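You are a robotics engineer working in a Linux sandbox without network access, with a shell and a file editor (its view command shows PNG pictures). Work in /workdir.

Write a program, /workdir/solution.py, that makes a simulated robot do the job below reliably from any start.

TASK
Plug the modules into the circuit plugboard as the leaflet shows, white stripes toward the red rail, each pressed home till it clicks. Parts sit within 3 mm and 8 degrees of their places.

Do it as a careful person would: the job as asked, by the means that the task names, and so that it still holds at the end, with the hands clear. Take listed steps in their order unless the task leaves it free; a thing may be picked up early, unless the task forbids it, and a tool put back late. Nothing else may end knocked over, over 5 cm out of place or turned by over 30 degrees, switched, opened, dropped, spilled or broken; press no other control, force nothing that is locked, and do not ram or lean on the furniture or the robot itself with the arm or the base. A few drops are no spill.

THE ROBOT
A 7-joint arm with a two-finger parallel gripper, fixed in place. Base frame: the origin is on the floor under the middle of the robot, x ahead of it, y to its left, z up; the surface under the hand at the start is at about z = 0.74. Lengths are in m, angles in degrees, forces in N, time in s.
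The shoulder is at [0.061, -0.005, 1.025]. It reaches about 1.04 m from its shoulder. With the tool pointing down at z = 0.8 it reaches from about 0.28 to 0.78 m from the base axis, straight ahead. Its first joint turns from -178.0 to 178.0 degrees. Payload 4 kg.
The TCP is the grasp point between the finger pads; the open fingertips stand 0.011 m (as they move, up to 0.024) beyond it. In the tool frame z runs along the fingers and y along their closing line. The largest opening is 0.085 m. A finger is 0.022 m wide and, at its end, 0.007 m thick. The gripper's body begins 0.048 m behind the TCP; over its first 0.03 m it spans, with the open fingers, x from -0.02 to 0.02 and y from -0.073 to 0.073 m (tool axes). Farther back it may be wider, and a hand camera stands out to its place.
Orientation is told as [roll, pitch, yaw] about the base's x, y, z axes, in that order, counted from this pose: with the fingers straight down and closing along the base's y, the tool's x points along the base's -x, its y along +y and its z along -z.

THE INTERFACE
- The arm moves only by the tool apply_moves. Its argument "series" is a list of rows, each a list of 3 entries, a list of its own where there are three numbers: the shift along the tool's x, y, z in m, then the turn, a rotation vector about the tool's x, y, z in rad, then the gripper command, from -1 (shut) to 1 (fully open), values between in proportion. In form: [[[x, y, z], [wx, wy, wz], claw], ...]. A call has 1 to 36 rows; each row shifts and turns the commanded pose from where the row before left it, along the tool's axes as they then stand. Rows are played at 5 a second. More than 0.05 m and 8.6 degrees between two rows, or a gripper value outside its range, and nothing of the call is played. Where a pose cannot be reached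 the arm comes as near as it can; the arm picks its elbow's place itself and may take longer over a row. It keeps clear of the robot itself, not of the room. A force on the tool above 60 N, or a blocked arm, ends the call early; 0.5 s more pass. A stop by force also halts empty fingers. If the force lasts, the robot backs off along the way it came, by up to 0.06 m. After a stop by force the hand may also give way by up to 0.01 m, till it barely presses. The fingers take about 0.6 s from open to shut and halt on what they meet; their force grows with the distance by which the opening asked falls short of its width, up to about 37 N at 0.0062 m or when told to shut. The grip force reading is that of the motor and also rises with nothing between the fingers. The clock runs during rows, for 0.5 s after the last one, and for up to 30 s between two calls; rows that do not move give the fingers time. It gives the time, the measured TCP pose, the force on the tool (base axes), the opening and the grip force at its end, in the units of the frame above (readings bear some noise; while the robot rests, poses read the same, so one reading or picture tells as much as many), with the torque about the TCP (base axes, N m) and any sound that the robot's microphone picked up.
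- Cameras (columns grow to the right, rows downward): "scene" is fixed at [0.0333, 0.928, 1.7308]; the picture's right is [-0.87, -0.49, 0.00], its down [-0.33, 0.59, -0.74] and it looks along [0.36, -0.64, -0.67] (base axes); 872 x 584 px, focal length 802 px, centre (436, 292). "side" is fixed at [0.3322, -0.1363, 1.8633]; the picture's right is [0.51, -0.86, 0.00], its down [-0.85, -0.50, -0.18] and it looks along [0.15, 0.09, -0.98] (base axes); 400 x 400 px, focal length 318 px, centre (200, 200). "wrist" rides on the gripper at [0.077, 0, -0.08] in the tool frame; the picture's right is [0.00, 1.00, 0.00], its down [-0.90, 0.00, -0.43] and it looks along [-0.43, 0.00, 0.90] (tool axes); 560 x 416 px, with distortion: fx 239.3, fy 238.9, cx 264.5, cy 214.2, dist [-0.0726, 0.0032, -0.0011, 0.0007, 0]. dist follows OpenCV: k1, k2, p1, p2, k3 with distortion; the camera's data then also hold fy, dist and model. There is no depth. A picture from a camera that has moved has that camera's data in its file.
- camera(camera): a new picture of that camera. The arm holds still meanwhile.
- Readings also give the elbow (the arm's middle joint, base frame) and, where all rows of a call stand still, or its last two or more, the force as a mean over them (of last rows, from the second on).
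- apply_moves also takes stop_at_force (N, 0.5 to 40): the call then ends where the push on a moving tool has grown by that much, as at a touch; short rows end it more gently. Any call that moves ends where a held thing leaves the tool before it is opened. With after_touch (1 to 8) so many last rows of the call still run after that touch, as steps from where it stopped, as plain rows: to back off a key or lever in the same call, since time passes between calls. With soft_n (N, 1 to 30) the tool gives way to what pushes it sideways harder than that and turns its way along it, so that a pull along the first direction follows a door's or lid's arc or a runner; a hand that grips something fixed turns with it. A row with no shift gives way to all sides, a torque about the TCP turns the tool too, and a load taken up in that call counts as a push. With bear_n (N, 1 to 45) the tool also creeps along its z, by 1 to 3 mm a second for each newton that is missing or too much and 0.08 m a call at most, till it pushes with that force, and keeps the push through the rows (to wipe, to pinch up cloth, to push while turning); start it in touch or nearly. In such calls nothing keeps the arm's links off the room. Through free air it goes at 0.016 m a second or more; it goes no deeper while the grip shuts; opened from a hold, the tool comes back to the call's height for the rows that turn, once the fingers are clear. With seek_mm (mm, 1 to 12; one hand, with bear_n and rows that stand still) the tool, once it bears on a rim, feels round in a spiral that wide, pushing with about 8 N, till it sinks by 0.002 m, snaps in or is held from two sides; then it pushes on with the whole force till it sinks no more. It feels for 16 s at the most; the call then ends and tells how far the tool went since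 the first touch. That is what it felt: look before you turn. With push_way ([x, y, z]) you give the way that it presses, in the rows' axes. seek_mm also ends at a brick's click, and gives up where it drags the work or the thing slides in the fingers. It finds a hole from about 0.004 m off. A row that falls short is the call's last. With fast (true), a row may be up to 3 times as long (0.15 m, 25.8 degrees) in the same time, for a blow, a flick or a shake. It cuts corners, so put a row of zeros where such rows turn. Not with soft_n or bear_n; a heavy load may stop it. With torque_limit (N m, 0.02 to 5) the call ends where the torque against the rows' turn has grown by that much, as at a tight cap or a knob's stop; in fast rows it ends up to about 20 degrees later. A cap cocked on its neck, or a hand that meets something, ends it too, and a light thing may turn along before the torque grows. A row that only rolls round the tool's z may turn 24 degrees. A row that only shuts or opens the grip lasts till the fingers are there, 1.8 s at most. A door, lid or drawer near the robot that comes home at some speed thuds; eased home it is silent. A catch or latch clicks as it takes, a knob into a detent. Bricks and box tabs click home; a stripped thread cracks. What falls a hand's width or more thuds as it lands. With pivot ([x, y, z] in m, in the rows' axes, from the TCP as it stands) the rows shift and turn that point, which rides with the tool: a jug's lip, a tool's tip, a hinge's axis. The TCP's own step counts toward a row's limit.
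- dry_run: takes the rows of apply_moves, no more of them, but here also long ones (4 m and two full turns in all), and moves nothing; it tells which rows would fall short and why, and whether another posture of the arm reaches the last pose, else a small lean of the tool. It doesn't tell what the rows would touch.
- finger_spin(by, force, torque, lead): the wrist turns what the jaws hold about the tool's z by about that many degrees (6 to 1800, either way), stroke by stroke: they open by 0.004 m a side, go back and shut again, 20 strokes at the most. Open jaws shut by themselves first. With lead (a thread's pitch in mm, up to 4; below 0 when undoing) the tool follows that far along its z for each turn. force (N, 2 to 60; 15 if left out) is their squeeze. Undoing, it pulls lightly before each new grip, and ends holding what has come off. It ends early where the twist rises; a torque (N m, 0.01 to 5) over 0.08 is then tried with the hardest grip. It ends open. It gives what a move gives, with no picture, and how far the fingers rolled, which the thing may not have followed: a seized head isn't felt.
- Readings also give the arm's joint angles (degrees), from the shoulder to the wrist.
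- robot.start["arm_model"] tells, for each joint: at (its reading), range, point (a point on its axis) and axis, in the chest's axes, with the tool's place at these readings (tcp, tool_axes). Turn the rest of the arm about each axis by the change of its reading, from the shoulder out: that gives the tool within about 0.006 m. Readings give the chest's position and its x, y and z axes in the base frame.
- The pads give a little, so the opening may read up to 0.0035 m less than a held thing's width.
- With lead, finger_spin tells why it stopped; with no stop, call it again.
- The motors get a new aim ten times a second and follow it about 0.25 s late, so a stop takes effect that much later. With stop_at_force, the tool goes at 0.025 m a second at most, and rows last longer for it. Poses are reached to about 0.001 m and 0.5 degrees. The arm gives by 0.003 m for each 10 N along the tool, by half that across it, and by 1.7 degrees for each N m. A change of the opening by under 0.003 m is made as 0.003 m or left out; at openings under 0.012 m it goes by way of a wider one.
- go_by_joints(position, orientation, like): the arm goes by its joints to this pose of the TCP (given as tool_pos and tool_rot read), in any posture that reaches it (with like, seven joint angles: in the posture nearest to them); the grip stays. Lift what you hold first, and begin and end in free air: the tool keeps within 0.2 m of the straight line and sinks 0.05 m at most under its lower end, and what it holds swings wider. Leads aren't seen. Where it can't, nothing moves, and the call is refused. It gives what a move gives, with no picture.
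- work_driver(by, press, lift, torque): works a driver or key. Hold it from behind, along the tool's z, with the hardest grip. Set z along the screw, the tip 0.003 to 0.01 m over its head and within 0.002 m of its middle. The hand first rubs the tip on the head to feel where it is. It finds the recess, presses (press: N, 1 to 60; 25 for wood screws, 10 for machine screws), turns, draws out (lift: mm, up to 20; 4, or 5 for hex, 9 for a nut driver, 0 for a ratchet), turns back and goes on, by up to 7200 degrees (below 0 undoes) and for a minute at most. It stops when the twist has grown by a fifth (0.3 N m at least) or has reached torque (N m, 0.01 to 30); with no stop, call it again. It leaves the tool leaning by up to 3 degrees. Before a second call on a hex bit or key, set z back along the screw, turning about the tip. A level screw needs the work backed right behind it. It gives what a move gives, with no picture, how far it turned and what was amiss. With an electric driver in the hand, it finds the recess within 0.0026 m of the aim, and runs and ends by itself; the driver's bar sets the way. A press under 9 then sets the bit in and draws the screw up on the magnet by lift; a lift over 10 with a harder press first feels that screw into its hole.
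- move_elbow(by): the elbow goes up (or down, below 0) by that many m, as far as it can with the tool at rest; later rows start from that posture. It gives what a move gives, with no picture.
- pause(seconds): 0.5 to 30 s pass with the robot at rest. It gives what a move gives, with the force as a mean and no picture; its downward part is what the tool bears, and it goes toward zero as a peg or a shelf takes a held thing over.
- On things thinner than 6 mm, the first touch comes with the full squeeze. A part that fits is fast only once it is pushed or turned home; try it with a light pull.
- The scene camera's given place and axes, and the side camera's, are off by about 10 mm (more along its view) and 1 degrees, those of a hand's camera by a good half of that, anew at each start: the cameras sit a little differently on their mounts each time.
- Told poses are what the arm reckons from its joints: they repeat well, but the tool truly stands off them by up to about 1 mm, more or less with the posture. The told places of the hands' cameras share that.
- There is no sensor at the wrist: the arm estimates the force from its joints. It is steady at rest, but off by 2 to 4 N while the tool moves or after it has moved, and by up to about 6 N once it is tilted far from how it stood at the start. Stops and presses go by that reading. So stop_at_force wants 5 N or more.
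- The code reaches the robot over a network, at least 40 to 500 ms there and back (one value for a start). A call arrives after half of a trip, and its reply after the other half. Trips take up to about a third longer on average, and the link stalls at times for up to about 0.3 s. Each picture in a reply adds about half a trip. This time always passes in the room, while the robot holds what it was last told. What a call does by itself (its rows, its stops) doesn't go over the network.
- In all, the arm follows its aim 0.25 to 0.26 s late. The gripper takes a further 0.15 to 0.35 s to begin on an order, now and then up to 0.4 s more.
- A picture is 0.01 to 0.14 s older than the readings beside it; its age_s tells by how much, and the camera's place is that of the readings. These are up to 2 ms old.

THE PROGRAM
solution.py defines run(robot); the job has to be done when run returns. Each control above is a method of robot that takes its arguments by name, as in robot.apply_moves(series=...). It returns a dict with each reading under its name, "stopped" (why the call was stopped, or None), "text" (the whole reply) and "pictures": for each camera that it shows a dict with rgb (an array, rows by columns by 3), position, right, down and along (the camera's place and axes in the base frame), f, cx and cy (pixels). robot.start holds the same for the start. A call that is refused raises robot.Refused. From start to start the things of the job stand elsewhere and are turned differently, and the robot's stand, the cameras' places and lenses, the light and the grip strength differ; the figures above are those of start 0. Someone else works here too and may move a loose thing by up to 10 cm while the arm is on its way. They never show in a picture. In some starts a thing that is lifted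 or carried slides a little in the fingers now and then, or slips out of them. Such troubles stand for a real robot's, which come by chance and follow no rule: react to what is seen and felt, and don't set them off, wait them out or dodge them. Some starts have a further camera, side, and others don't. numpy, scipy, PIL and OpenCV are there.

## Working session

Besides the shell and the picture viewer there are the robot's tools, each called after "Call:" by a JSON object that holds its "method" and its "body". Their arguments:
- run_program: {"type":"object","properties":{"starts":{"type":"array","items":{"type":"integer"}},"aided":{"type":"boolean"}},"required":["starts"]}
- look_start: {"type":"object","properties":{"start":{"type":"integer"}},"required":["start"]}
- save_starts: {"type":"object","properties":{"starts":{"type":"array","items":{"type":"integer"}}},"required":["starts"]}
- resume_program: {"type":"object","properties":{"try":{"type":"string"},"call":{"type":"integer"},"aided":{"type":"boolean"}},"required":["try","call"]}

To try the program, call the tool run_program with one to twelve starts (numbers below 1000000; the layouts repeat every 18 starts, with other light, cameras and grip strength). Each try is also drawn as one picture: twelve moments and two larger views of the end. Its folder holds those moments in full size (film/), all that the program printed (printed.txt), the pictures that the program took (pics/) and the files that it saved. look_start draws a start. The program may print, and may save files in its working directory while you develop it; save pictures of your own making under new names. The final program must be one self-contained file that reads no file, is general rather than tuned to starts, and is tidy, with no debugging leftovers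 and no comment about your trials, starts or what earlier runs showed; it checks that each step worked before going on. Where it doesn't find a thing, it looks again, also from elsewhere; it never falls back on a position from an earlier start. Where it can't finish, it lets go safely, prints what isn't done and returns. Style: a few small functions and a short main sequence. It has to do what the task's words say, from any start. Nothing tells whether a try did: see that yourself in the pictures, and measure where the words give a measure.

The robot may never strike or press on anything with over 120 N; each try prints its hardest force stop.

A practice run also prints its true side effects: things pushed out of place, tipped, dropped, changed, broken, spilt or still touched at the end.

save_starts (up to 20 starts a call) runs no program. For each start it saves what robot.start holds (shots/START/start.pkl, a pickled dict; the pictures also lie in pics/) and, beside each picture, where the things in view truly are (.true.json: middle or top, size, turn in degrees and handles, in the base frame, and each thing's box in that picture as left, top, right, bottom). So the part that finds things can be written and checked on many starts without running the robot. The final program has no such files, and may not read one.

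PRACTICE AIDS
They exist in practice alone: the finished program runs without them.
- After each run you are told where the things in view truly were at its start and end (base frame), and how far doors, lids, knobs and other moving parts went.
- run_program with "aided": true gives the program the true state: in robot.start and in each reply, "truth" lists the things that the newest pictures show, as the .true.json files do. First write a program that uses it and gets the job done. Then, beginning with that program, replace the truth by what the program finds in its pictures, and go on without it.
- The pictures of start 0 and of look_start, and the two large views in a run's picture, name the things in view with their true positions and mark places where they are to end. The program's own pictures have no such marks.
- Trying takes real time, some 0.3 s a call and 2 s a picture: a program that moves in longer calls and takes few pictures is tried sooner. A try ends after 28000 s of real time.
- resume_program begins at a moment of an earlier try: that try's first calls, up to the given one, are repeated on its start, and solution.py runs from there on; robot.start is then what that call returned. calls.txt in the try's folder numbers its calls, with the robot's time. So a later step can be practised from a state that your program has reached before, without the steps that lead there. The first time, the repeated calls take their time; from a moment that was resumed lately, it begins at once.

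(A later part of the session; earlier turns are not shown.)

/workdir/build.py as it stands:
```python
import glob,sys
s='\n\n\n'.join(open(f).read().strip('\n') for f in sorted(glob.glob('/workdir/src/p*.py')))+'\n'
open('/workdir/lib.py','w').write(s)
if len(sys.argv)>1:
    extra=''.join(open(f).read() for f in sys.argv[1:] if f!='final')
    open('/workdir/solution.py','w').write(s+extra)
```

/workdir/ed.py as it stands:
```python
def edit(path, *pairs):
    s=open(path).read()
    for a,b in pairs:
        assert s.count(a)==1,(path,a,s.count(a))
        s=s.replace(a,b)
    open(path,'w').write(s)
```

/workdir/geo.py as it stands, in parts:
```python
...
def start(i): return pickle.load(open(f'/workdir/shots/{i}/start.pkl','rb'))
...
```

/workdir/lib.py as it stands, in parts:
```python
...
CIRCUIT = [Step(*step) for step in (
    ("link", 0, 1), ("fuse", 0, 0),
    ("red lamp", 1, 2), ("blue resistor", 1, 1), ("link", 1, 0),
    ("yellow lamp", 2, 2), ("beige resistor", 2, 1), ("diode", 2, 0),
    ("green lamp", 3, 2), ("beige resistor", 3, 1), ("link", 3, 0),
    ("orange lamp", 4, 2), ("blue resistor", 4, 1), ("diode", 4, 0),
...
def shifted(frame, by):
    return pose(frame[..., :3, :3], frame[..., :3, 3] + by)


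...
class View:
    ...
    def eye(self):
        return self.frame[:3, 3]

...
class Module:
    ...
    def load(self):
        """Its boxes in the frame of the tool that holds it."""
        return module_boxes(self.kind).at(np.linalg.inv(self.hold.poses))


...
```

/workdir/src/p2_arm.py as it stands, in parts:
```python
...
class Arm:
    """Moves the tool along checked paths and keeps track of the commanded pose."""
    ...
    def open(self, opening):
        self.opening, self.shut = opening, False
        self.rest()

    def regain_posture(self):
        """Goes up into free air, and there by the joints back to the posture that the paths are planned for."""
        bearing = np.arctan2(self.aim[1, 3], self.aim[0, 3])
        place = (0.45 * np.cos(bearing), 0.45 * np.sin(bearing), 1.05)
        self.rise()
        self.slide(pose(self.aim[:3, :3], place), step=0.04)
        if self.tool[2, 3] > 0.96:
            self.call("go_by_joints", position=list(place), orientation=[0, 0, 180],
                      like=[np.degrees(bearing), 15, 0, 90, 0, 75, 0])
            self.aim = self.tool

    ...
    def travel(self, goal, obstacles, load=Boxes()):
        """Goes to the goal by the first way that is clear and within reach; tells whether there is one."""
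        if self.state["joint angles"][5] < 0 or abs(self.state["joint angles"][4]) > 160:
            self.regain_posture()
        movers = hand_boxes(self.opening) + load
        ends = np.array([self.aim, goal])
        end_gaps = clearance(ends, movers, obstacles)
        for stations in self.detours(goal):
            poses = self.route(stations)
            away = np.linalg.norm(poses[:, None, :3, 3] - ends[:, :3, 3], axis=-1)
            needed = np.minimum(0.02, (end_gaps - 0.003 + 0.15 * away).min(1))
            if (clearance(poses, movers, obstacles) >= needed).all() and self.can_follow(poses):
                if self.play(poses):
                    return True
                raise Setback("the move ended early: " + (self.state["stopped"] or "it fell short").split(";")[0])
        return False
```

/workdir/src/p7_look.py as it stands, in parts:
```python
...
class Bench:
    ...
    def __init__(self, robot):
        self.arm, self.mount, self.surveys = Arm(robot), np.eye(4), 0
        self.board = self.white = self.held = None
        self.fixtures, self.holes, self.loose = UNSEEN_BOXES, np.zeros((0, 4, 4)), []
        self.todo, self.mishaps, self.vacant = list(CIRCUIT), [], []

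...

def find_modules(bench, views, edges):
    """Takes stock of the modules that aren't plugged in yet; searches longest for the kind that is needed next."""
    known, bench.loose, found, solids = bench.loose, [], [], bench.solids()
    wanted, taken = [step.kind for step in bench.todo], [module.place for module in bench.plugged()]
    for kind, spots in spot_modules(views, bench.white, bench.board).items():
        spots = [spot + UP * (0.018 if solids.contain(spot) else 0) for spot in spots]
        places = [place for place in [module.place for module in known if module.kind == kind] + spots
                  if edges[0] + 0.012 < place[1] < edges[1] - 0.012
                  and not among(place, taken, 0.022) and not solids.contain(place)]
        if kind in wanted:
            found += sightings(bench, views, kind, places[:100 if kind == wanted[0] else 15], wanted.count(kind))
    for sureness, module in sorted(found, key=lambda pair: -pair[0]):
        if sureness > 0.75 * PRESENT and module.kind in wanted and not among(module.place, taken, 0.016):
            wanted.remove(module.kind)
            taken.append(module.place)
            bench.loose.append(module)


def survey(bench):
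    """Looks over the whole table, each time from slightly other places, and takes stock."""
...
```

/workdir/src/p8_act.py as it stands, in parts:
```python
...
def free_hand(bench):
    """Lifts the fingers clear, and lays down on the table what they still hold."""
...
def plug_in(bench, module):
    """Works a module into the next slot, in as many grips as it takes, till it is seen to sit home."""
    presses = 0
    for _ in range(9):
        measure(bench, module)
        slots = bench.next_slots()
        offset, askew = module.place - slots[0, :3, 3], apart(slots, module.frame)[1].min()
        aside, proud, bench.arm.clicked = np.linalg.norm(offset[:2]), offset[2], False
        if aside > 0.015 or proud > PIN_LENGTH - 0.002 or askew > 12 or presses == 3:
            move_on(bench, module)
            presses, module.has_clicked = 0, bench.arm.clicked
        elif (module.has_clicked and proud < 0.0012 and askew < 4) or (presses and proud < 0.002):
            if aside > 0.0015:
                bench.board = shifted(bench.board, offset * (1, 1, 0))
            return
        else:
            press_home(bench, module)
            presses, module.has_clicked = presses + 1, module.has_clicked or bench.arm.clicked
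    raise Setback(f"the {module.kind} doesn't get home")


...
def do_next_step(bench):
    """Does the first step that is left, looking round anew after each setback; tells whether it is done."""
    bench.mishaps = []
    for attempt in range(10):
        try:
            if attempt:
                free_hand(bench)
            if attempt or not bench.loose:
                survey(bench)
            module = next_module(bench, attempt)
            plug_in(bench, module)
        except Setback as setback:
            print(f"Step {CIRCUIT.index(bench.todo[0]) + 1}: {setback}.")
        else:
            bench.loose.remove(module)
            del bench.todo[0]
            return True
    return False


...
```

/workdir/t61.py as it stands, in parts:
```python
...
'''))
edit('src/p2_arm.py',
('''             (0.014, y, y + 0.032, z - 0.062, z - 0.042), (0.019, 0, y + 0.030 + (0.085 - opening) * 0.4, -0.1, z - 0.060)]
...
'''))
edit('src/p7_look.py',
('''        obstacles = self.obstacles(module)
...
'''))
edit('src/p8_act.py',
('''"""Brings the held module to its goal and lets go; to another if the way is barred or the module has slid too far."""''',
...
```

```bash
cd /workdir && grep -n "dry" runs/027_start5005/log.txt | sed 's/row [0-9]*//g' | cut -d' ' -f7- | sed 's/short by.*//' | sort | uniq -c | sort -rn | head -8; head -12 runs/027_start5005/log.txt | cut -c1-200; python3 - <<'E'
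import json
E
grep -m3 -n "joint" runs/027_start5005/calls.txt | cut -c1-200; awk '/step 11 link/{c++} c==1' runs/027_start11011/log.txt | grep -v dry | sed -n '14,42p' | cut -c1-180
```

```text
     40 , 8 (: joint 1 at its end (1 is at the shoulder); 
     40  (: joint 1 at its end (1 is at the shoulder); 
     31 , 7 (: joint 1 at its end (1 is at the shoulder); 
     27 , 6, 7 (: joint 1 at its end (1 is at the shoulder); 
     17 , 9 (: joint 1 at its end (1 is at the shoulder); 
     17 , 6 (: joint 1 at its end (1 is at the shoulder); 
     15 , 12, 13 (: joint 1 at its end (1 is at the shoulder); 
     14 , 9, 10 (: joint 1 at its end (1 is at the shoulder); 
    28 dry row 4, 5 (row 4: joint 1 at its end (1 is at the shoulder); short by 0.022 m and 0.0 degrees; anothe
    29 dry row 6, 7 (row 6: joint 1 at its end (1 is at the shoulder); short by 0.022 m and 0.0 degrees; anothe
    30 dry row 6, 7 (row 6: joint 1 at its end (1 is at the shoulder); short by 0.022 m and 0.0 degrees; anothe
    31 dry row 6, 7 (row 6: joint 1 at its end (1 is at the shoulder); short by 0.022 m and 0.0 degrees; anothe
    32 dry row 10, 11, 14 (row 10: joint 1 at its end (1 is at the shoulder); short by 0.022 m and 0.0 degrees;
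    33 dry row 7, 9, 10 (row 7: joint 1 at its end (1 is at the shoulder); short by 0.008 m and 0.0 degrees; an
    34 dry row 11, 13, 14, 15 (row 11: joint 1 at its end (1 is at the shoulder); short by 0.008 m and 0.0 degr
    35 dry row 10, 11, 12 (row 10: joint 1 at its end (1 is at the shoulder); short by 0.012 m and 0.0 degrees;
    36 dry row 13, 14, 15 (row 13: joint 1 at its end (1 is at the shoulder); short by 0.011 m and 0.0 degrees;
    37 dry row 4, 5 (row 4: joint 1 at its end (1 is at the shoulder); short by 0.014 m and 0.0 degrees; anothe
    38 dry row 6, 7 (row 6: joint 1 at its end (1 is at the shoulder); short by 0.014 m and 0.0 degrees; anothe
    39 dry row 6, 7 (row 6: joint 1 at its end (1 is at the shoulder); short by 0.014 m and 0.0 degrees; anothe
take call 411 w0.038 flaw 1.1 L35 at [0.4413 0.0437 0.7702]
    415 t764 7 {'stop_at_force': 8} [0.4414 0.0442 0.7701] F [-0.3, 0.3, -2.3] gap 0.0524 0.0   
    416 t767 2 {} [0.4413 0.0445 0.7718] F [-0.4, -0.6, 0.8] gap 0.0388 46.8   
    417 t769 5 {} [0.4408 0.0434 0.805 ] F [-0.8, -1.1, -4.9] gap 0.0388 46.6   
take calls 411-417 pics 96-96 cpu 0.0 ev [66]
put call 417 goal [ 0.7315 -0.0064  0.7798] tilt 0 L40 tool [ 0.7313 -0.0207  0.7969]
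    419 t776 31 {} [ 0.731  -0.0206  0.8295] F [-0.4, -1.6, -4.6] gap 0.0388 46.5   
measure_in_hand calls 419-420 pics 97-97 cpu 0.1 slid [-3.5  0.   3.6] 8.2 board moved [0.6 0.1 0. ] [ 0.7312 -0.0013  0.8119] yaw -91 tilt 8
    421 t779 4 {'stop_at_force': 12} [ 0.7318 -0.0272  0.8117] F [0.5, -1.3, -3.1] gap 0.0384 47.0   
    422 t781 10 {'stop_at_force': 6} [ 0.7317 -0.0279  0.8098] F [0.4, 0.5, -4.5] gap 0.0384 46.3 stopped in row 5: the force on the tool changed by as much as was asked; the comma
    423 t798 3 {'bear_n': 42, 'seek_mm': 4} [ 0.7314 -0.027   0.809 ] F [-2.6, -0.9, 3.0] gap 0.038 45.5   [-0.0004, 0.0013, -0.0007]
measure_in_hand calls 423-424 pics 98-98 cpu 0.1 slid [-1.  0.  0.] 0.4 board moved [0. 0. 0.] [ 0.7321 -0.0046  0.7951] yaw -91 tilt 1
    425 t801 5 {} [ 0.7294 -0.0267  0.8376] F [-0.9, -0.6, -5.1] gap 0.038 45.4   
    426 t802 1 {} [ 0.7318 -0.0269  0.8446] F [-2.2, -1.5, -5.5] gap 0.038 45.3   
    428 t804 2 {} [ 0.7323 -0.0281  0.8281] F [-1.0, -0.2, -4.7] gap 0.038 44.9   
measure_in_hand calls 428-429 pics 99-99 cpu 0.1 slid [-0.8  0.  -0.2] 0.0 board moved [0. 0. 0.] [ 0.7326 -0.0054  0.8148] yaw -91 tilt 0
    430 t806 4 {'stop_at_force': 12} [ 0.7327 -0.0288  0.8122] F [-1.6, -2.2, -5.0] gap 0.038 45.3   
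    431 t808 10 {'stop_at_force': 6} [ 0.7325 -0.0292  0.8091] F [-1.6, -0.1, -4.9] gap 0.038 45.6 stopped in row 6: the force on the tool changed by as much as was asked; the comm
    432 t826 3 {'bear_n': 42, 'seek_mm': 4} [ 0.7321 -0.0286  0.8084] F [-1.3, -3.8, 3.5] gap 0.038 44.8   [-0.0002, 0.0006, -0.0008]
measure_in_hand calls 432-433 pics 100-100 cpu 0.1 slid [-0.5 -0.   0.1] 0.4 board moved [0. 0. 0.] [ 0.7326 -0.0055  0.7953] yaw -91 tilt 1
    434 t828 5 {} [ 0.7307 -0.026   0.8379] F [-0.3, -2.0, -4.8] gap 0.038 45.1   
    435 t830 1 {} [ 0.7318 -0.0285  0.8436] F [-0.4, 0.2, -5.8] gap 0.038 45.2   
    437 t831 2 {} [ 0.732  -0.0297  0.8271] F [-0.8, -0.4, -4.9] gap 0.038 45.1   
measure_in_hand calls 437-438 pics 101-101 cpu 0.1 slid [-0.6  0.  -0.3] 0.0 board moved [0.5 0.7 0. ] [ 0.7323 -0.0065  0.8144] yaw -91 tilt 0
    439 t834 4 {'stop_at_force': 12} [ 0.7318 -0.0285  0.8111] F [-1.0, 0.0, -4.2] gap 0.038 45.2   
    440 t836 10 {'stop_at_force': 6} [ 0.7321 -0.0289  0.8084] F [-0.9, -2.1, -3.4] gap 0.038 45.4 stopped in row 5: the force on the tool changed by as much as was asked; the comm
    441 t853 3 {'bear_n': 42, 'seek_mm': 4} [ 0.7318 -0.0301  0.8072] F [0.9, 0.4, 3.7] gap 0.038 44.7   [-0.0002, -0.001, -0.0012]
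measure_in_hand calls 441-442 pics 102-102 cpu 0.1 slid [-0.8 -0.  -0. ] 0.6 board moved [0. 0. 0.] [ 0.7317 -0.0062  0.7954] yaw -90 tilt 1
    443 t856 5 {} [ 0.7299 -0.031   0.8347] F [-0.3, -3.7, -5.4] gap 0.038 45.1   
```

View /workdir/runs/027_start5005/film.png

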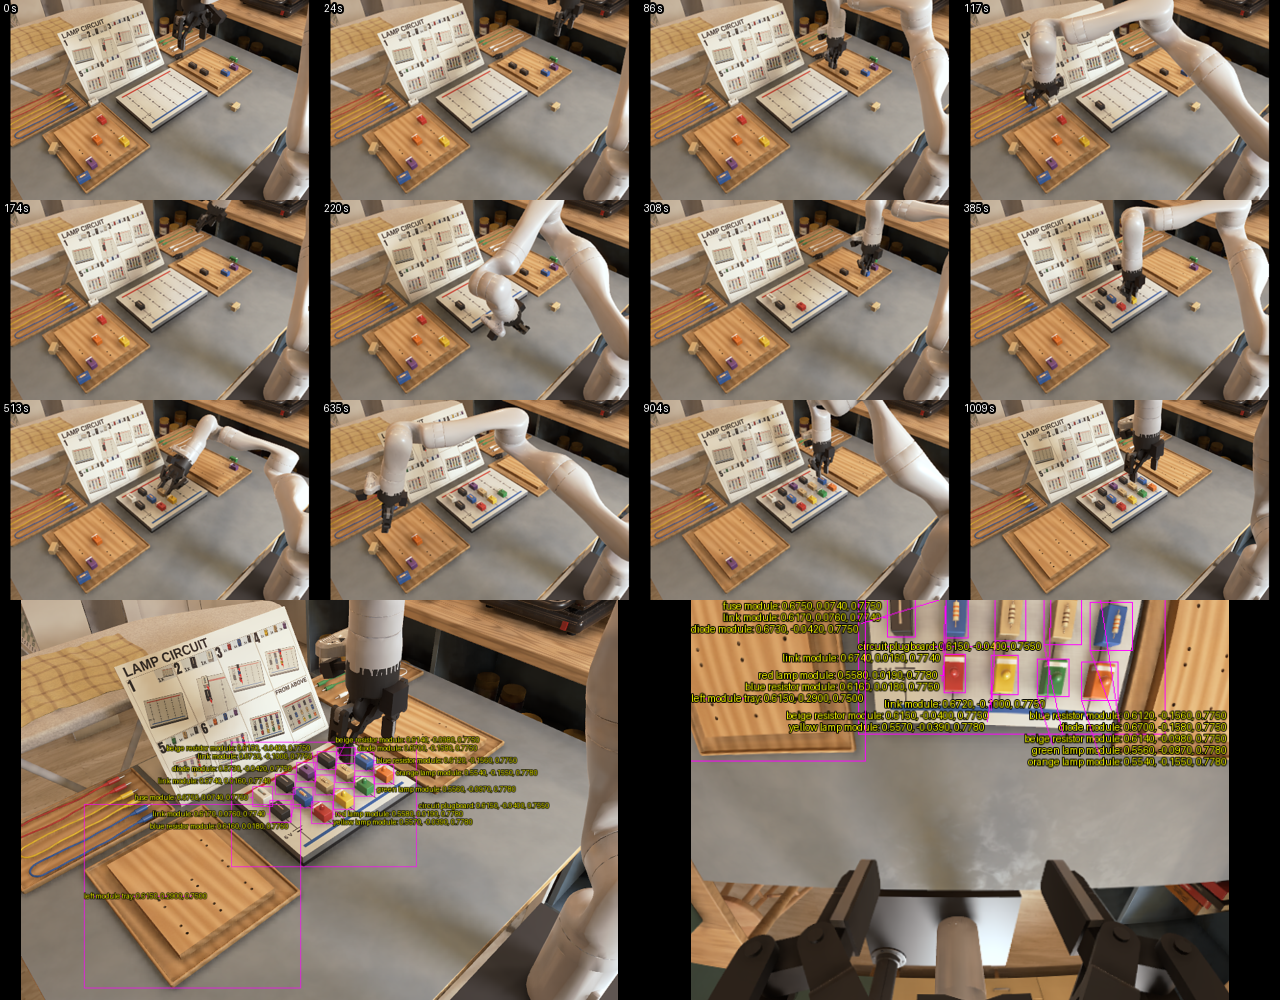

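Call:
{"method": "save_starts", "body": {"starts": [5005,109,127,1001,200,201,202,203,204,205,206,207,208,209,210,211,212,213,214,215]}}

```text
shots/5005: start.pkl, pics/000_scene.true.json, pics/000_wrist.true.json, pics/000_side.true.json
shots/109: start.pkl, pics/000_scene.true.json, pics/000_wrist.true.json, pics/000_side.true.json
shots/127: start.pkl, pics/000_scene.true.json, pics/000_wrist.true.json, pics/000_side.true.json
shots/1001: start.pkl, pics/000_scene.true.json, pics/000_wrist.true.json, pics/000_side.true.json
shots/200: start.pkl, pics/000_scene.true.json, pics/000_wrist.true.json, pics/000_side.true.json
shots/201: start.pkl, pics/000_scene.true.json, pics/000_wrist.true.json, pics/000_side.true.json
shots/202: start.pkl, pics/000_scene.true.json, pics/000_wrist.true.json, pics/000_side.true.json
shots/203: start.pkl, pics/000_scene.true.json, pics/000_wrist.true.json, pics/000_side.true.json
shots/204: start.pkl, pics/000_scene.true.json, pics/000_wrist.true.json, pics/000_side.true.json
shots/205: start.pkl, pics/000_scene.true.json, pics/000_wrist.true.json, pics/000_side.true.json
shots/206: start.pkl, pics/000_scene.true.json, pics/000_wrist.true.json, pics/000_side.true.json
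shots/207: start.pkl, pics/000_scene.true.json, pics/000_wrist.true.json, pics/000_side.true.json
shots/208: start.pkl, pics/000_scene.true.json, pics/000_wrist.true.json, pics/000_side.true.json
shots/209: start.pkl, pics/000_scene.true.json, pics/000_wrist.true.json, pics/000_side.true.json
shots/210: start.pkl, pics/000_scene.true.json, pics/000_wrist.true.json, pics/000_side.true.json
shots/211: start.pkl, pics/000_scene.true.json, pics/000_wrist.true.json, pics/000_side.true.json
shots/212: start.pkl, pics/000_scene.true.json, pics/000_wrist.true.json, pics/000_side.true.json
shots/213: start.pkl, pics/000_scene.true.json, pics/000_wrist.true.json, pics/000_side.true.json
shots/214: start.pkl, pics/000_scene.true.json, pics/000_wrist.true.json, pics/000_side.true.json
shots/215: start.pkl, pics/000_scene.true.json, pics/000_wrist.true.json, pics/000_side.true.json
```

```bash
cd /workdir && python3 - <<'E'
import pickle,glob,numpy as np
np.set_printoptions(suppress=True,precision=3,linewidth=200)
for d in sorted(glob.glob('shots/*/start.pkl'),key=lambda p:int(p.split('/')[1])):
    n=int(d.split('/')[1])
    if n<100 and n not in (0,1): continue
    s=pickle.load(open(d,'rb'));m=s['arm_model']
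    print(n,n%18,s['joint angles'],np.array(s['chest position']),np.array(s['chest axes'])[0],m['range'][0],np.array(m['point'][0]),np.array(s['tool_pos']))
s=pickle.load(open('shots/5005/start.pkl','rb'));print(s['arm_model'])
E
grep -m2 "dry" runs/027_start5005/log.txt; grep -c "joint 1" runs/02[567]*/log.txt | grep -v ":0"
```

```text
0 0 [6.3, 13.7, 28.6, 91.1, -6.7, 77.0, -156.8] [-0.     0.     1.025] [ 1. -0.  0.] [-175.0, 175.0] [ 0.06   0.    -0.128] [ 0.447 -0.109  1.052]
1 1 [23.1, 23.6, -16.8, 78.7, 6.8, 78.7, 140.1] [ 0.    -0.     1.025] [ 1. -0.  0.] [-175.0, 175.0] [ 0.06   0.    -0.128] [0.448 0.263 1.04 ]
109 1 [-23.4, 27.6, -62.5, 85.3, 24.7, 81.8, 140.0] [-0.    -0.     1.025] [ 1. -0.  0.] [-175.0, 175.0] [ 0.06   0.    -0.128] [0.467 0.121 1.049]
127 1 [-61.2, 16.2, 2.6, 96.4, -0.7, 67.4, -116.0] [-0.    -0.     1.025] [ 1. -0.  0.] [-175.0, 175.0] [ 0.06   0.    -0.128] [ 0.245 -0.363  0.999]
200 2 [-11.3, 14.1, 27.9, 82.0, -6.6, 85.4, -141.0] [-0.    -0.     1.025] [ 1. -0.  0.] [-175.0, 175.0] [ 0.06   0.    -0.128] [ 0.41  -0.219  1.097]
201 3 [-26.6, 21.9, 24.8, 80.1, -9.1, 79.9, -128.6] [0.    0.    1.025] [ 1. -0.  0.] [-175.0, 175.0] [ 0.06   0.    -0.128] [ 0.398 -0.315  1.048]
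202 4 [-24.1, 24.7, -62.1, 91.0, 22.2, 77.8, 139.4] [-0.    -0.     1.025] [ 1. -0.  0.] [-175.0, 175.0] [ 0.06   0.    -0.128] [0.442 0.127 1.036]
203 5 [124.8, -43.8, 78.9, 88.9, 43.4, 98.5, 137.8] [-0.    -0.     1.025] [1. 0. 0.] [-175.0, 175.0] [ 0.06   0.    -0.128] [ 0.459 -0.018  1.074]
204 6 [-0.1, 14.1, 37.3, 85.4, -8.5, 83.4, -142.5] [-0.    -0.     1.025] [ 1. -0.  0.] [-175.0, 175.0] [ 0.06   0.    -0.128] [ 0.418 -0.192  1.085]
205 7 [44.9, 35.9, 91.0, 89.6, -35.9, 90.9, -134.2] [ 0.    -0.     1.025] [ 1. -0.  0.] [-175.0, 175.0] [ 0.06   0.    -0.128] [ 0.47  -0.052  1.054]
206 8 [-37.5, 29.1, -64.8, 88.1, 26.6, 79.7, 150.8] [-0.     0.     1.025] [ 1. -0.  0.] [-175.0, 175.0] [ 0.06   0.    -0.128] [0.48  0.027 1.032]
207 9 [-35.7, 27.7, -71.4, 88.9, 26.4, 82.5, 142.9] [-0.    -0.     1.025] [ 1. -0.  0.] [-175.0, 175.0] [ 0.06   0.    -0.128] [0.454 0.074 1.052]
208 10 [-29.4, 21.5, 19.5, 79.5, -7.1, 80.1, -131.2] [-0.     0.     1.025] [1. 0. 0.] [-175.0, 175.0] [ 0.06   0.    -0.128] [ 0.402 -0.31   1.051]
209 11 [-46.4, 36.6, -89.9, 82.7, 36.8, 95.7, 140.8] [ 0.    -0.     1.025] [ 1. -0.  0.] [-175.0, 175.0] [ 0.06   0.    -0.128] [0.46  0.016 1.093]
210 12 [-135.9, -37.6, -84.8, 84.4, -37.8, 97.5, -133.4] [-0.     0.     1.025] [1. 0. 0.] [-175.0, 175.0] [ 0.06   0.    -0.128] [ 0.459 -0.033  1.083]
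211 13 [49.1, 15.2, 0.9, 87.2, -0.3, 77.6, 131.8] [0.    0.    1.025] [ 1. -0.  0.] [-175.0, 175.0] [ 0.06   0.    -0.128] [0.336 0.313 1.053]
212 14 [-50.1, 15.4, 2.1, 98.7, -0.8, 65.9, -127.8] [ 0.    -0.     1.025] [ 1. -0.  0.] [-175.0, 175.0] [ 0.06   0.    -0.128] [ 0.309 -0.312  0.993]
213 15 [-36.2, 14.1, 8.1, 99.1, -2.1, 66.9, -135.1] [-0.    -0.     1.025] [1. 0. 0.] [-175.0, 175.0] [ 0.06   0.    -0.128] [ 0.35  -0.265  1.   ]
214 16 [-18.4, 26.4, 29.2, 69.5, -12.5, 87.1, -134.4] [0.    0.    1.025] [ 1. -0.  0.] [-175.0, 175.0] [ 0.06   0.    -0.128] [ 0.462 -0.286  1.074]
215 17 [-47.2, 17.7, 0.2, 95.5, -0.1, 66.8, -132.5] [ 0.    -0.     1.025] [ 1. -0.  0.] [-175.0, 175.0] [ 0.06   0.    -0.128] [ 0.343 -0.306  0.992]
1001 11 [43.2, 15.1, -3.3, 86.8, 0.8, 78.2, 133.4] [0.    0.    1.025] [ 1. -0.  0.] [-175.0, 175.0] [ 0.06   0.    -0.128] [0.35  0.299 1.057]
5005 1 [124.2, -41.6, 79.8, 86.2, 41.5, 99.6, 140.4] [-0.     0.     1.025] [ 1. -0.  0.] [-175.0, 175.0] [ 0.06   0.    -0.128] [ 0.459 -0.021  1.091]
{'at': [124.19, -41.57, 79.76, 86.2, 41.46, 99.59, 140.44], 'range': [[-175.0, 175.0], [-126.0, 126.0], [-175.0, 175.0], [2.0, 145.0], [-175.0, 175.0], [-117.0, 117.0], [-175.0, 175.0]], 'point': [[0.06, 0.0, -0.1284], [0.0644, 0.003, 0.0], [0.1482, -0.1089, 0.1574], [0.223, -0.2211, 0.319], [0.3783, -0.0875, 0.358], [0.459, -0.0211, 0.3757], [0.4589, -0.0209, 0.2082]], 'axis': [[0.0, 0.0, 1.0], [-0.8271, -0.562, 0.0], [-0.3729, 0.5488, -0.7482], [-0.5608, 0.5092, 0.6529], [-0.7623, -0.6252, -0.1672], [-0.6342, 0.7732, 0.0001], [-0.0004, -0.0005, 1.0]], 'slides': [False, False, False, False, False, False, False], 'tcp': [0.459, -0.0208, 0.0662], 'tool_axes': [[-1.0, 0.0035, -0.0004], [0.0035, 1.0, 0.0005], [0.0004, 0.0005, -1.0]]}
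    28 dry row 4, 5 (row 4: joint 1 at its end (1 is at the shoulder); short by 0.022 m and 0.0 degrees; anothe
    29 dry row 6, 7 (row 6: joint 1 at its end (1 is at the shoulder); short by 0.022 m and 0.0 degrees; anothe
runs/027_start5005/log.txt:651
```

Call:
{"method": "save_starts", "body": {"starts": [300,301,302,303,304,305,306,307,308,309,310,311,312,313,314,315,316,317,318,319]}}

```text
shots/300: start.pkl, pics/000_scene.true.json, pics/000_wrist.true.json, pics/000_side.true.json
shots/301: start.pkl, pics/000_scene.true.json, pics/000_wrist.true.json, pics/000_side.true.json
shots/302: start.pkl, pics/000_scene.true.json, pics/000_wrist.true.json, pics/000_side.true.json
shots/303: start.pkl, pics/000_scene.true.json, pics/000_wrist.true.json, pics/000_side.true.json
shots/304: start.pkl, pics/000_scene.true.json, pics/000_wrist.true.json, pics/000_side.true.json
shots/305: start.pkl, pics/000_scene.true.json, pics/000_wrist.true.json, pics/000_side.true.json
shots/306: start.pkl, pics/000_scene.true.json, pics/000_wrist.true.json, pics/000_side.true.json
shots/307: start.pkl, pics/000_scene.true.json, pics/000_wrist.true.json, pics/000_side.true.json
shots/308: start.pkl, pics/000_scene.true.json, pics/000_wrist.true.json, pics/000_side.true.json
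shots/309: start.pkl, pics/000_scene.true.json, pics/000_wrist.true.json, pics/000_side.true.json
shots/310: start.pkl, pics/000_scene.true.json, pics/000_wrist.true.json, pics/000_side.true.json
shots/311: start.pkl, pics/000_scene.true.json, pics/000_wrist.true.json, pics/000_side.true.json
shots/312: start.pkl, pics/000_scene.true.json, pics/000_wrist.true.json, pics/000_side.true.json
shots/313: start.pkl, pics/000_scene.true.json, pics/000_wrist.true.json, pics/000_side.true.json
shots/314: start.pkl, pics/000_scene.true.json, pics/000_wrist.true.json, pics/000_side.true.json
shots/315: start.pkl, pics/000_scene.true.json, pics/000_wrist.true.json, pics/000_side.true.json
shots/316: start.pkl, pics/000_scene.true.json, pics/000_wrist.true.json, pics/000_side.true.json
shots/317: start.pkl, pics/000_scene.true.json, pics/000_wrist.true.json, pics/000_side.true.json
shots/318: start.pkl, pics/000_scene.true.json, pics/000_wrist.true.json, pics/000_side.true.json
shots/319: start.pkl, pics/000_scene.true.json, pics/000_wrist.true.json, pics/000_side.true.json
```

Call:
{"method": "save_starts", "body": {"starts": [320,321,322,323,324,325,326,327,328,329,330,331,332,333,334,335,336,337,338,339]}}

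```text
shots/320: start.pkl, pics/000_scene.true.json, pics/000_wrist.true.json, pics/000_side.true.json
shots/321: start.pkl, pics/000_scene.true.json, pics/000_wrist.true.json, pics/000_side.true.json
shots/322: start.pkl, pics/000_scene.true.json, pics/000_wrist.true.json, pics/000_side.true.json
shots/323: start.pkl, pics/000_scene.true.json, pics/000_wrist.true.json, pics/000_side.true.json
shots/324: start.pkl, pics/000_scene.true.json, pics/000_wrist.true.json, pics/000_side.true.json
shots/325: start.pkl, pics/000_scene.true.json, pics/000_wrist.true.json, pics/000_side.true.json
shots/326: start.pkl, pics/000_scene.true.json, pics/000_wrist.true.json, pics/000_side.true.json
shots/327: start.pkl, pics/000_scene.true.json, pics/000_wrist.true.json, pics/000_side.true.json
shots/328: start.pkl, pics/000_scene.true.json, pics/000_wrist.true.json, pics/000_side.true.json
shots/329: start.pkl, pics/000_scene.true.json, pics/000_wrist.true.json, pics/000_side.true.json
shots/330: start.pkl, pics/000_scene.true.json, pics/000_wrist.true.json, pics/000_side.true.json
shots/331: start.pkl, pics/000_scene.true.json, pics/000_wrist.true.json, pics/000_side.true.json
shots/332: start.pkl, pics/000_scene.true.json, pics/000_wrist.true.json, pics/000_side.true.json
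shots/333: start.pkl, pics/000_scene.true.json, pics/000_wrist.true.json, pics/000_side.true.json
shots/334: start.pkl, pics/000_scene.true.json, pics/000_wrist.true.json, pics/000_side.true.json
shots/335: start.pkl, pics/000_scene.true.json, pics/000_wrist.true.json, pics/000_side.true.json
shots/336: start.pkl, pics/000_scene.true.json, pics/000_wrist.true.json, pics/000_side.true.json
shots/337: start.pkl, pics/000_scene.true.json, pics/000_wrist.true.json, pics/000_side.true.json
shots/338: start.pkl, pics/000_scene.true.json, pics/000_wrist.true.json, pics/000_side.true.json
shots/339: start.pkl, pics/000_scene.true.json, pics/000_wrist.true.json, pics/000_side.true.json
```

```bash
cd /workdir && python3 - <<'E'
import pickle,glob,numpy as np
np.set_printoptions(suppress=True,precision=3,linewidth=200)
J=[];P=[]
for d in sorted(glob.glob('shots/*/start.pkl'),key=lambda p:int(p.split('/')[1])):
    n=int(d.split('/')[1]); s=pickle.load(open(d,'rb'));j=np.array(s['joint angles']);p=np.array(s['tool_pos'])
    b=np.degrees(np.arctan2(p[1],p[0]-.06));J.append(j);P.append([*p,*s['tool_rot'],*s['chest position']])
    if abs(j[0]-b)>45 or j[1]<5: print(n,n%18,j,p,round(b),s['elbow'])
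print(len(J));print(np.min(J,0),np.max(J,0));print(np.min(P,0),np.max(P,0))
E
cat > probe.py <<'E'


def run(robot):
    np.set_printoptions(suppress=True, precision=3, linewidth=200)
    arm = Arm(robot); print(arm.state['joint angles'])
    try:
        arm.regain_posture()
    except Setback as e: print(e)
    print(arm.state['joint angles'], arm.state['time_s'], arm.state['tool_pos'], arm.state['tool_rot'], arm.state['stopped'])
E
python3 build.py probe.py
```

```text
6 6 [-44.2  28.5 -77.2  82.5  27.7  90.6 149. ] [0.459 0.023 1.094] 3 [0.1929, -0.1438, 1.398]
10 10 [-40.9  25.9 -78.9  88.1  25.6  86.8 141.9] [0.431 0.074 1.082] 11 [0.1882, -0.125, 1.4058]
203 5 [124.8 -43.8  78.9  88.9  43.4  98.5 137.8] [ 0.459 -0.018  1.074] -3 [0.2319, -0.2291, 1.3329]
205 7 [  44.9   35.9   91.    89.6  -35.9   90.9 -134.2] [ 0.47  -0.052  1.054] -7 [0.247, 0.1698, 1.3618]
207 9 [-35.7  27.7 -71.4  88.9  26.4  82.5 142.9] [0.454 0.074 1.052] 11 [0.2091, -0.1191, 1.4]
209 11 [-46.4  36.6 -89.9  82.7  36.8  95.7 140.8] [0.46  0.016 1.093] 2 [0.2212, -0.1858, 1.3668]
210 12 [-135.9  -37.6  -84.8   84.4  -37.8   97.5 -133.4] [ 0.459 -0.033  1.083] -5 [0.2398, 0.1901, 1.354]
301 13 [-54.   47.5 -97.1  92.2  47.4  93.8 137.5] [ 0.458 -0.041  1.029] -6 [0.23, -0.2551, 1.3139]
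319 13 [  49.7   35.2   92.9   92.7  -35.1   89.5 -135.7] [ 0.458 -0.034  1.049] -5 [0.2299, 0.181, 1.3649]
320 14 [-31.9  25.6 -71.7  81.8  24.5  89.6 142.3] [0.449 0.097 1.098] 14 [0.2049, -0.101, 1.4068]
5005 1 [124.2 -41.6  79.8  86.2  41.5  99.6 140.4] [ 0.459 -0.021  1.091] -3 [0.223, -0.2208, 1.344]
82
[-135.9  -43.8  -97.1   66.3  -37.8   65.9 -158.3] [124.8  47.5  92.9  99.3  47.4  99.6 157.5]
[ 0.245 -0.382  0.992 -0.2   -0.3   -0.3   -0.    -0.     1.025] [0.544 0.326 1.098 0.3   0.1   0.5   0.    0.    1.025]
```

Call:
{"method": "run_program", "body": {"starts": [203,210,5005,301], "aided": true}}

```text
start 203: the program ran to its end; ended at 9 s after 2 calls; force stops 0; side effects: none; picture: runs/031_start203/film.png
truly, at the start (base frame, m): circuit plugboard middle [0.615, 0.02, 0.755], turned -90.0 degrees; fuse module middle [0.595, 0.275, 0.766], turned -90.0 degrees; link module middle [0.595, -0.3, 0.765], turned -90.0 degrees; link module middle [0.665, -0.235, 0.765], turned -90.0 degrees; blue resistor module middle [0.525, 0.34, 0.766], turned -90.0 degrees; red lamp module middle [0.665, 0.275, 0.769], turned -90.0 degrees; diode module middle [0.525, 0.405, 0.766], turned -90.0 degrees; beige resistor module middle [0.493, -0.191, 0.757], turned -76.0 degrees; yellow lamp module middle [0.525, 0.275, 0.769], turned -90.0 degrees; link module middle [0.581, -0.162, 0.752], turned 98.0 degrees; beige resistor module middle [0.781, 0.3, 0.758], turned 177.0 degrees; green lamp module middle [0.664, -0.453, 0.751], turned 16.0 degrees; diode module middle [0.525, -0.365, 0.766], turned -90.0 degrees; blue resistor module middle [0.525, -0.3, 0.766], turned -90.0 degrees; orange lamp module middle [0.546, 0.196, 0.757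], turned -28.0 degrees
truly, at the end (base frame, m): circuit plugboard middle [0.615, 0.02, 0.755], turned -90.0 degrees; fuse module middle [0.595, 0.275, 0.766], turned -90.0 degrees; link module middle [0.595, -0.3, 0.765], turned -90.0 degrees; link module middle [0.665, -0.235, 0.765], turned -90.0 degrees; blue resistor module middle [0.525, 0.34, 0.766], turned -90.0 degrees; red lamp module middle [0.665, 0.275, 0.769], turned -90.0 degrees; diode module middle [0.525, 0.405, 0.766], turned -90.0 degrees; beige resistor module middle [0.493, -0.191, 0.757], turned -76.0 degrees; yellow lamp module middle [0.525, 0.275, 0.769], turned -90.0 degrees; link module middle [0.581, -0.162, 0.752], turned 98.0 degrees; beige resistor module middle [0.781, 0.3, 0.758], turned 177.0 degrees; green lamp module middle [0.664, -0.453, 0.751], turned 16.0 degrees; diode module middle [0.525, -0.365, 0.766], turned -90.0 degrees; blue resistor module middle [0.525, -0.3, 0.766], turned -90.0 degrees; orange lamp module middle [0.546, 0.196, 0.757], turned -28.0 degrees; right module tray middle [0.615, -0.3, 0.75], turned -90.0 degrees
[124.8, -43.8, 78.9, 88.9, 43.4, 98.5, 137.8]
[-1.6, 11.6, 1.5, 92.7, -0.2, 75.7, 3.2] 8.5 [0.4493, -0.0178, 1.05] [0.1, 0.0, -179.9] None

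start 210: the program ran to its end; ended at 9 s after 2 calls; force stops 0; side effects: none; picture: runs/031_start210/film.png
truly, at the start (base frame, m): circuit plugboard middle [0.596, 0.186, 0.755], turned -176.0 degrees; fuse module middle [0.595, 0.425, 0.766], turned -90.0 degrees; link module middle [0.743, -0.04, 0.757], turned 84.0 degrees; link module middle [0.56, -0.032, 0.756], turned 93.0 degrees; blue resistor module middle [0.433, 0.597, 0.751], turned 158.0 degrees; red lamp module middle [0.665, 0.425, 0.769], turned -90.0 degrees; diode module middle [0.525, 0.555, 0.766], turned -90.0 degrees; beige resistor module middle [0.51, -0.268, 0.756], turned 120.0 degrees; yellow lamp module middle [0.504, 0.597, 0.767], turned -92.0 degrees; link module middle [0.595, -0.085, 0.765], turned -90.0 degrees; beige resistor module middle [0.61, 0.692, 0.758], turned 14.0 degrees; green lamp module middle [0.626, -0.33, 0.751], turned 90.0 degrees; diode module middle [0.525, -0.215, 0.766], turned -90.0 degrees; blue resistor module middle [0.525, -0.15, 0.766], turned -90.0 degrees; orange lamp module middle [0.582, 0.378, 0.767], turned 80.0 degrees; right module tray middle [0.615, -0.15, 0.75], turned -90.0 degrees
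truly, at the end (base frame, m): circuit plugboard middle [0.596, 0.186, 0.755], turned -176.0 degrees; fuse module middle [0.595, 0.425, 0.766], turned -90.0 degrees; link module middle [0.743, -0.04, 0.757], turned 84.0 degrees; link module middle [0.56, -0.032, 0.756], turned 93.0 degrees; blue resistor module middle [0.433, 0.597, 0.751], turned 158.0 degrees; red lamp module middle [0.665, 0.425, 0.769], turned -90.0 degrees; diode module middle [0.525, 0.555, 0.766], turned -90.0 degrees; beige resistor module middle [0.51, -0.268, 0.756], turned 120.0 degrees; yellow lamp module middle [0.504, 0.597, 0.767], turned -92.0 degrees; link module middle [0.595, -0.085, 0.765], turned -90.0 degrees; beige resistor module middle [0.61, 0.692, 0.758], turned 14.0 degrees; green lamp module middle [0.626, -0.33, 0.751], turned 90.0 degrees; diode module middle [0.525, -0.215, 0.766], turned -90.0 degrees; blue resistor module middle [0.525, -0.15, 0.766], turned -90.0 degrees; orange lamp module middle [0.582, 0.378, 0.767], turned 80.0 degrees; right module tray middle [0.615, -0.15, 0.75], turned -90.0 degrees
[-135.9, -37.6, -84.8, 84.4, -37.8, 97.5, -133.4]
[-9.3, 12.0, -5.3, 92.3, 1.1, 75.8, 3.8] 8.9 [0.4489, -0.0327, 1.0497] [0.0, -0.1, -180.0] None

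start 5005: the program ran to its end; ended at 8 s after 2 calls; force stops 0; side effects: none; picture: runs/031_start5005/film.png
truly, at the start (base frame, m): circuit plugboard middle [0.615, -0.04, 0.755], turned -91.0 degrees; fuse module middle [0.785, 0.188, 0.758], turned -1.0 degrees; link module middle [0.776, -0.306, 0.76], turned 180.0 degrees; link module middle [0.665, -0.285, 0.765], turned -90.0 degrees; blue resistor module middle [0.497, 0.399, 0.765], turned -10.0 degrees; red lamp module middle [0.665, 0.225, 0.769], turned -90.0 degrees; diode module middle [0.525, 0.355, 0.766], turned -90.0 degrees; beige resistor module middle [0.376, -0.216, 0.751], turned -176.0 degrees; yellow lamp module middle [0.525, 0.225, 0.769], turned -90.0 degrees; link module middle [0.595, -0.285, 0.765], turned -90.0 degrees; beige resistor module middle [0.669, 0.413, 0.762], turned -90.0 degrees; green lamp module middle [0.577, -0.49, 0.752], turned -88.0 degrees; diode module middle [0.525, -0.415, 0.766], turned -90.0 degrees; blue resistor module middle [0.525, -0.35, 0.766], turned -90.0 degrees; orange lamp module middle [0.595, 0.29, 0.769], turned -90.0 degrees
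truly, at the end (base frame, m): circuit plugboard middle [0.615, -0.04, 0.755], turned -91.0 degrees; fuse module middle [0.785, 0.188, 0.758], turned -1.0 degrees; link module middle [0.776, -0.306, 0.76], turned 180.0 degrees; link module middle [0.665, -0.285, 0.765], turned -90.0 degrees; blue resistor module middle [0.497, 0.399, 0.765], turned -10.0 degrees; red lamp module middle [0.665, 0.225, 0.769], turned -90.0 degrees; diode module middle [0.525, 0.355, 0.766], turned -90.0 degrees; beige resistor module middle [0.376, -0.216, 0.751], turned -176.0 degrees; yellow lamp module middle [0.525, 0.225, 0.769], turned -90.0 degrees; link module middle [0.595, -0.285, 0.765], turned -90.0 degrees; beige resistor module middle [0.669, 0.413, 0.762], turned -90.0 degrees; green lamp module middle [0.577, -0.49, 0.752], turned -88.0 degrees; diode module middle [0.525, -0.415, 0.766], turned -90.0 degrees; blue resistor module middle [0.525, -0.35, 0.766], turned -90.0 degrees; orange lamp module middle [0.595, 0.29, 0.769], turned -90.0 degrees
[124.2, -41.6, 79.8, 86.2, 41.5, 99.6, 140.4]
[-1.8, 11.7, 1.5, 92.5, -0.1, 75.8, 3.6] 8.4 [0.4494, -0.0206, 1.0501] [0.2, -0.1, -179.8] None

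start 301: the program ran to its end; ended at 8 s after 2 calls; force stops 0; side effects: none; picture: runs/031_start301/film.png
truly, at the start (base frame, m): circuit plugboard middle [0.676, 0.052, 0.755], turned -91.0 degrees; fuse module middle [0.609, 0.274, 0.756], turned -154.0 degrees; link module middle [0.836, -0.181, 0.759], turned -6.0 degrees; link module middle [0.653, -0.135, 0.759], turned 90.0 degrees; blue resistor module middle [0.575, 0.39, 0.766], turned -90.0 degrees; red lamp module middle [0.715, 0.325, 0.769], turned -90.0 degrees; diode module middle [0.575, 0.455, 0.766], turned -90.0 degrees; beige resistor module middle [0.505, -0.055, 0.758], turned -162.0 degrees; yellow lamp module middle [0.575, 0.325, 0.769], turned -90.0 degrees; link module middle [0.645, -0.185, 0.765], turned -90.0 degrees; beige resistor module middle [0.711, 0.567, 0.751], turned 23.0 degrees; green lamp module middle [0.672, -0.396, 0.752], turned -100.0 degrees; diode module middle [0.575, -0.315, 0.766], turned -90.0 degrees; blue resistor module middle [0.575, -0.25, 0.766], turned -90.0 degrees; orange lamp module middle [0.645, 0.39, 0.769], turned -90.0 degrees; right module tray middle [0.665, -0.25, 0.75], turned -90.0 degrees
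truly, at the end (base frame, m): circuit plugboard middle [0.676, 0.052, 0.755], turned -91.0 degrees; fuse module middle [0.609, 0.274, 0.756], turned -154.0 degrees; link module middle [0.836, -0.181, 0.759], turned -6.0 degrees; link module middle [0.653, -0.135, 0.759], turned 90.0 degrees; blue resistor module middle [0.575, 0.39, 0.766], turned -90.0 degrees; red lamp module middle [0.715, 0.325, 0.769], turned -90.0 degrees; diode module middle [0.575, 0.455, 0.766], turned -90.0 degrees; beige resistor module middle [0.505, -0.055, 0.758], turned -162.0 degrees; yellow lamp module middle [0.575, 0.325, 0.769], turned -90.0 degrees; link module middle [0.645, -0.185, 0.765], turned -90.0 degrees; beige resistor module middle [0.711, 0.567, 0.751], turned 23.0 degrees; green lamp module middle [0.672, -0.396, 0.752], turned -100.0 degrees; diode module middle [0.575, -0.315, 0.766], turned -90.0 degrees; blue resistor module middle [0.575, -0.25, 0.766], turned -90.0 degrees; orange lamp module middle [0.645, 0.39, 0.769], turned -90.0 degrees; right module tray middle [0.665, -0.25, 0.75], turned -90.0 degrees
[-54.0, 47.5, -97.1, 92.2, 47.4, 93.8, 137.5]
[-9.1, 11.8, -4.0, 92.5, 1.1, 75.7, 4.8] 8.3 [0.4479, -0.0395, 1.0498] [0.3, 0.0, 179.9] None
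```

```bash
cd /workdir && python3 - <<'E'
from ed import edit
edit('src/p2_arm.py',
('''    def regain_posture(self):
''','''    def flipped(self):
        """Whether shoulder or wrist stand the other way round than the paths are planned for."""
        joints = self.state["joint angles"]
        return abs(joints[0]) > 110 or abs(joints[4]) > 160 or joints[5] < 0

    def regain_posture(self):
'''),
('''        """Goes up into free air, and there by the joints back to the posture that the paths are planned for."""''',
 '''        """Goes up into free air, and there by the joints to the plain posture with the elbow up."""'''),
('''        if self.state["joint angles"][5] < 0 or abs(self.state["joint angles"][4]) > 160:
''','''        if self.flipped():
'''))
edit('src/p7_look.py',
('''        self.arm, self.mount, self.surveys = Arm(robot), np.eye(4), 0
''','''        self.arm, self.mount, self.surveys, self.in_doubt = Arm(robot), np.eye(4), 0, True
'''),
('''    find_modules(bench, views, edges)
''','''    find_modules(bench, views, edges)
    bench.in_doubt = False
'''))
edit('src/p8_act.py',
('''                bench.board = shifted(bench.board, offset * (1, 1, 0))
            return
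''','''                bench.board, bench.in_doubt = shifted(bench.board, offset * (1, 1, 0)), aside > 0.0035
            return
'''),
('''    """Works a module into the next slot, in as many grips as it takes, till it is seen to sit home."""
''','''    """Works a module into the next slot, in as many grips as it takes, till it is seen to sit home.

    One that sits home beside its slot shows that the board has moved.
    """
'''),
('''            if attempt:
                free_hand(bench)
            if attempt or not bench.loose:
                survey(bench)
''','''            if bench.in_doubt:
                free_hand(bench)
                survey(bench)
'''),
('''            print(f"Step {CIRCUIT.index(bench.todo[0]) + 1}: {setback}.")
''','''            print(f"Step {CIRCUIT.index(bench.todo[0]) + 1}: {setback}.")
            bench.in_doubt = True
'''))
E
python3 build.py devlog.py; sed -n '/^def plug_in/,$p' src/p8_act.py | head -75; python3 - <<'E'
import re,glob,numpy as np
# distribution of the lateral offset of seated modules (measured), to see how often a new survey would be set off
a=[]
for f in glob.glob('/workdir/runs/02[567]_*/log.txt'):
    for l in open(f):
        m=re.search(r'^measure calls.*off slot \[(.*?)\]',l)
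        if m:
            o=[float(x) for x in m[1].split()]
            if np.hypot(*o[:2])<15 and abs(o[2])<1.5: a.append(np.hypot(*o[:2]))
a=np.array(a);print(len(a),np.percentile(a,[50,90,99]),(a>1.5).sum(),(a>3.5).sum(),a.max())
E
```

```text
def plug_in(bench, module):
    """Works a module into the next slot, in as many grips as it takes, till it is seen to sit home.

    One that sits home beside its slot shows that the board has moved.
    """
    presses = 0
    for _ in range(9):
        measure(bench, module)
        slots = bench.next_slots()
        offset, askew = module.place - slots[0, :3, 3], apart(slots, module.frame)[1].min()
        aside, proud, bench.arm.clicked = np.linalg.norm(offset[:2]), offset[2], False
        if aside > 0.015 or proud > PIN_LENGTH - 0.002 or askew > 12 or presses == 3:
            move_on(bench, module)
            presses, module.has_clicked = 0, bench.arm.clicked
        elif (module.has_clicked and proud < 0.0012 and askew < 4) or (presses and proud < 0.002):
            if aside > 0.0015:
                bench.board, bench.in_doubt = shifted(bench.board, offset * (1, 1, 0)), aside > 0.0035
            return
        else:
            press_home(bench, module)
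            presses, module.has_clicked = presses + 1, module.has_clicked or bench.arm.clicked
    raise Setback(f"the {module.kind} doesn't get home")


def next_module(bench, attempt):
    """A module for the next step: one on the board, else the most upright; on later attempts, another."""
    kind, board = bench.todo[0].kind, BOARD_BOXES.at(bench.board)
    modules = sorted([module for module in bench.loose if module.kind == kind], key=lambda module: -module.frame[2, 2])
    if not modules:
        raise Setback(f"no {kind} is to be seen")
    aboard = [module for module in modules if board.grown(0.004).contain(module.place - UP * 0.03)]
    return aboard[0] if aboard else modules[attempt // 2 % len(modules)]


def do_next_step(bench):
    """Does the first step that is left, looking round anew after each setback; tells whether it is done."""
    bench.mishaps = []
    for attempt in range(10):
        try:
            if bench.in_doubt:
                free_hand(bench)
                survey(bench)
            module = next_module(bench, attempt)
            plug_in(bench, module)
        except Setback as setback:
            print(f"Step {CIRCUIT.index(bench.todo[0]) + 1}: {setback}.")
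            bench.in_doubt = True
        else:
            bench.loose.remove(module)
            del bench.todo[0]
            return True
    return False


def check_step(bench, step):
    """Looks whether a step's module still sits home, and sees to it if not; tells whether it does."""
    bench.todo, bench.loose = [step], [Module(step.kind, bench.slot(step), has_clicked=True)]
    return do_next_step(bench)


def withdraw(bench):
    """Frees the hand and parks it high above the table."""
    try:
        free_hand(bench)
        bench.arm.opening = FULL_OPENING
        bench.arm.travel(pitched_pose((0.45, bench.arm.aim[1, 3] / 2, 1.0), 180, 0), bench.obstacles())
    except Setback as setback:
        print(f"The hand isn't parked: {setback}.")


def run(robot):
    bench = Bench(robot)
    done = all(do_next_step(bench) for _ in CIRCUIT) and all(check_step(bench, step) for step in CIRCUIT[::-1])
    withdraw(bench)
    if done:
1011 [0.4472136  0.9486833  1.67510809] 22 3 10.560303025955267
```

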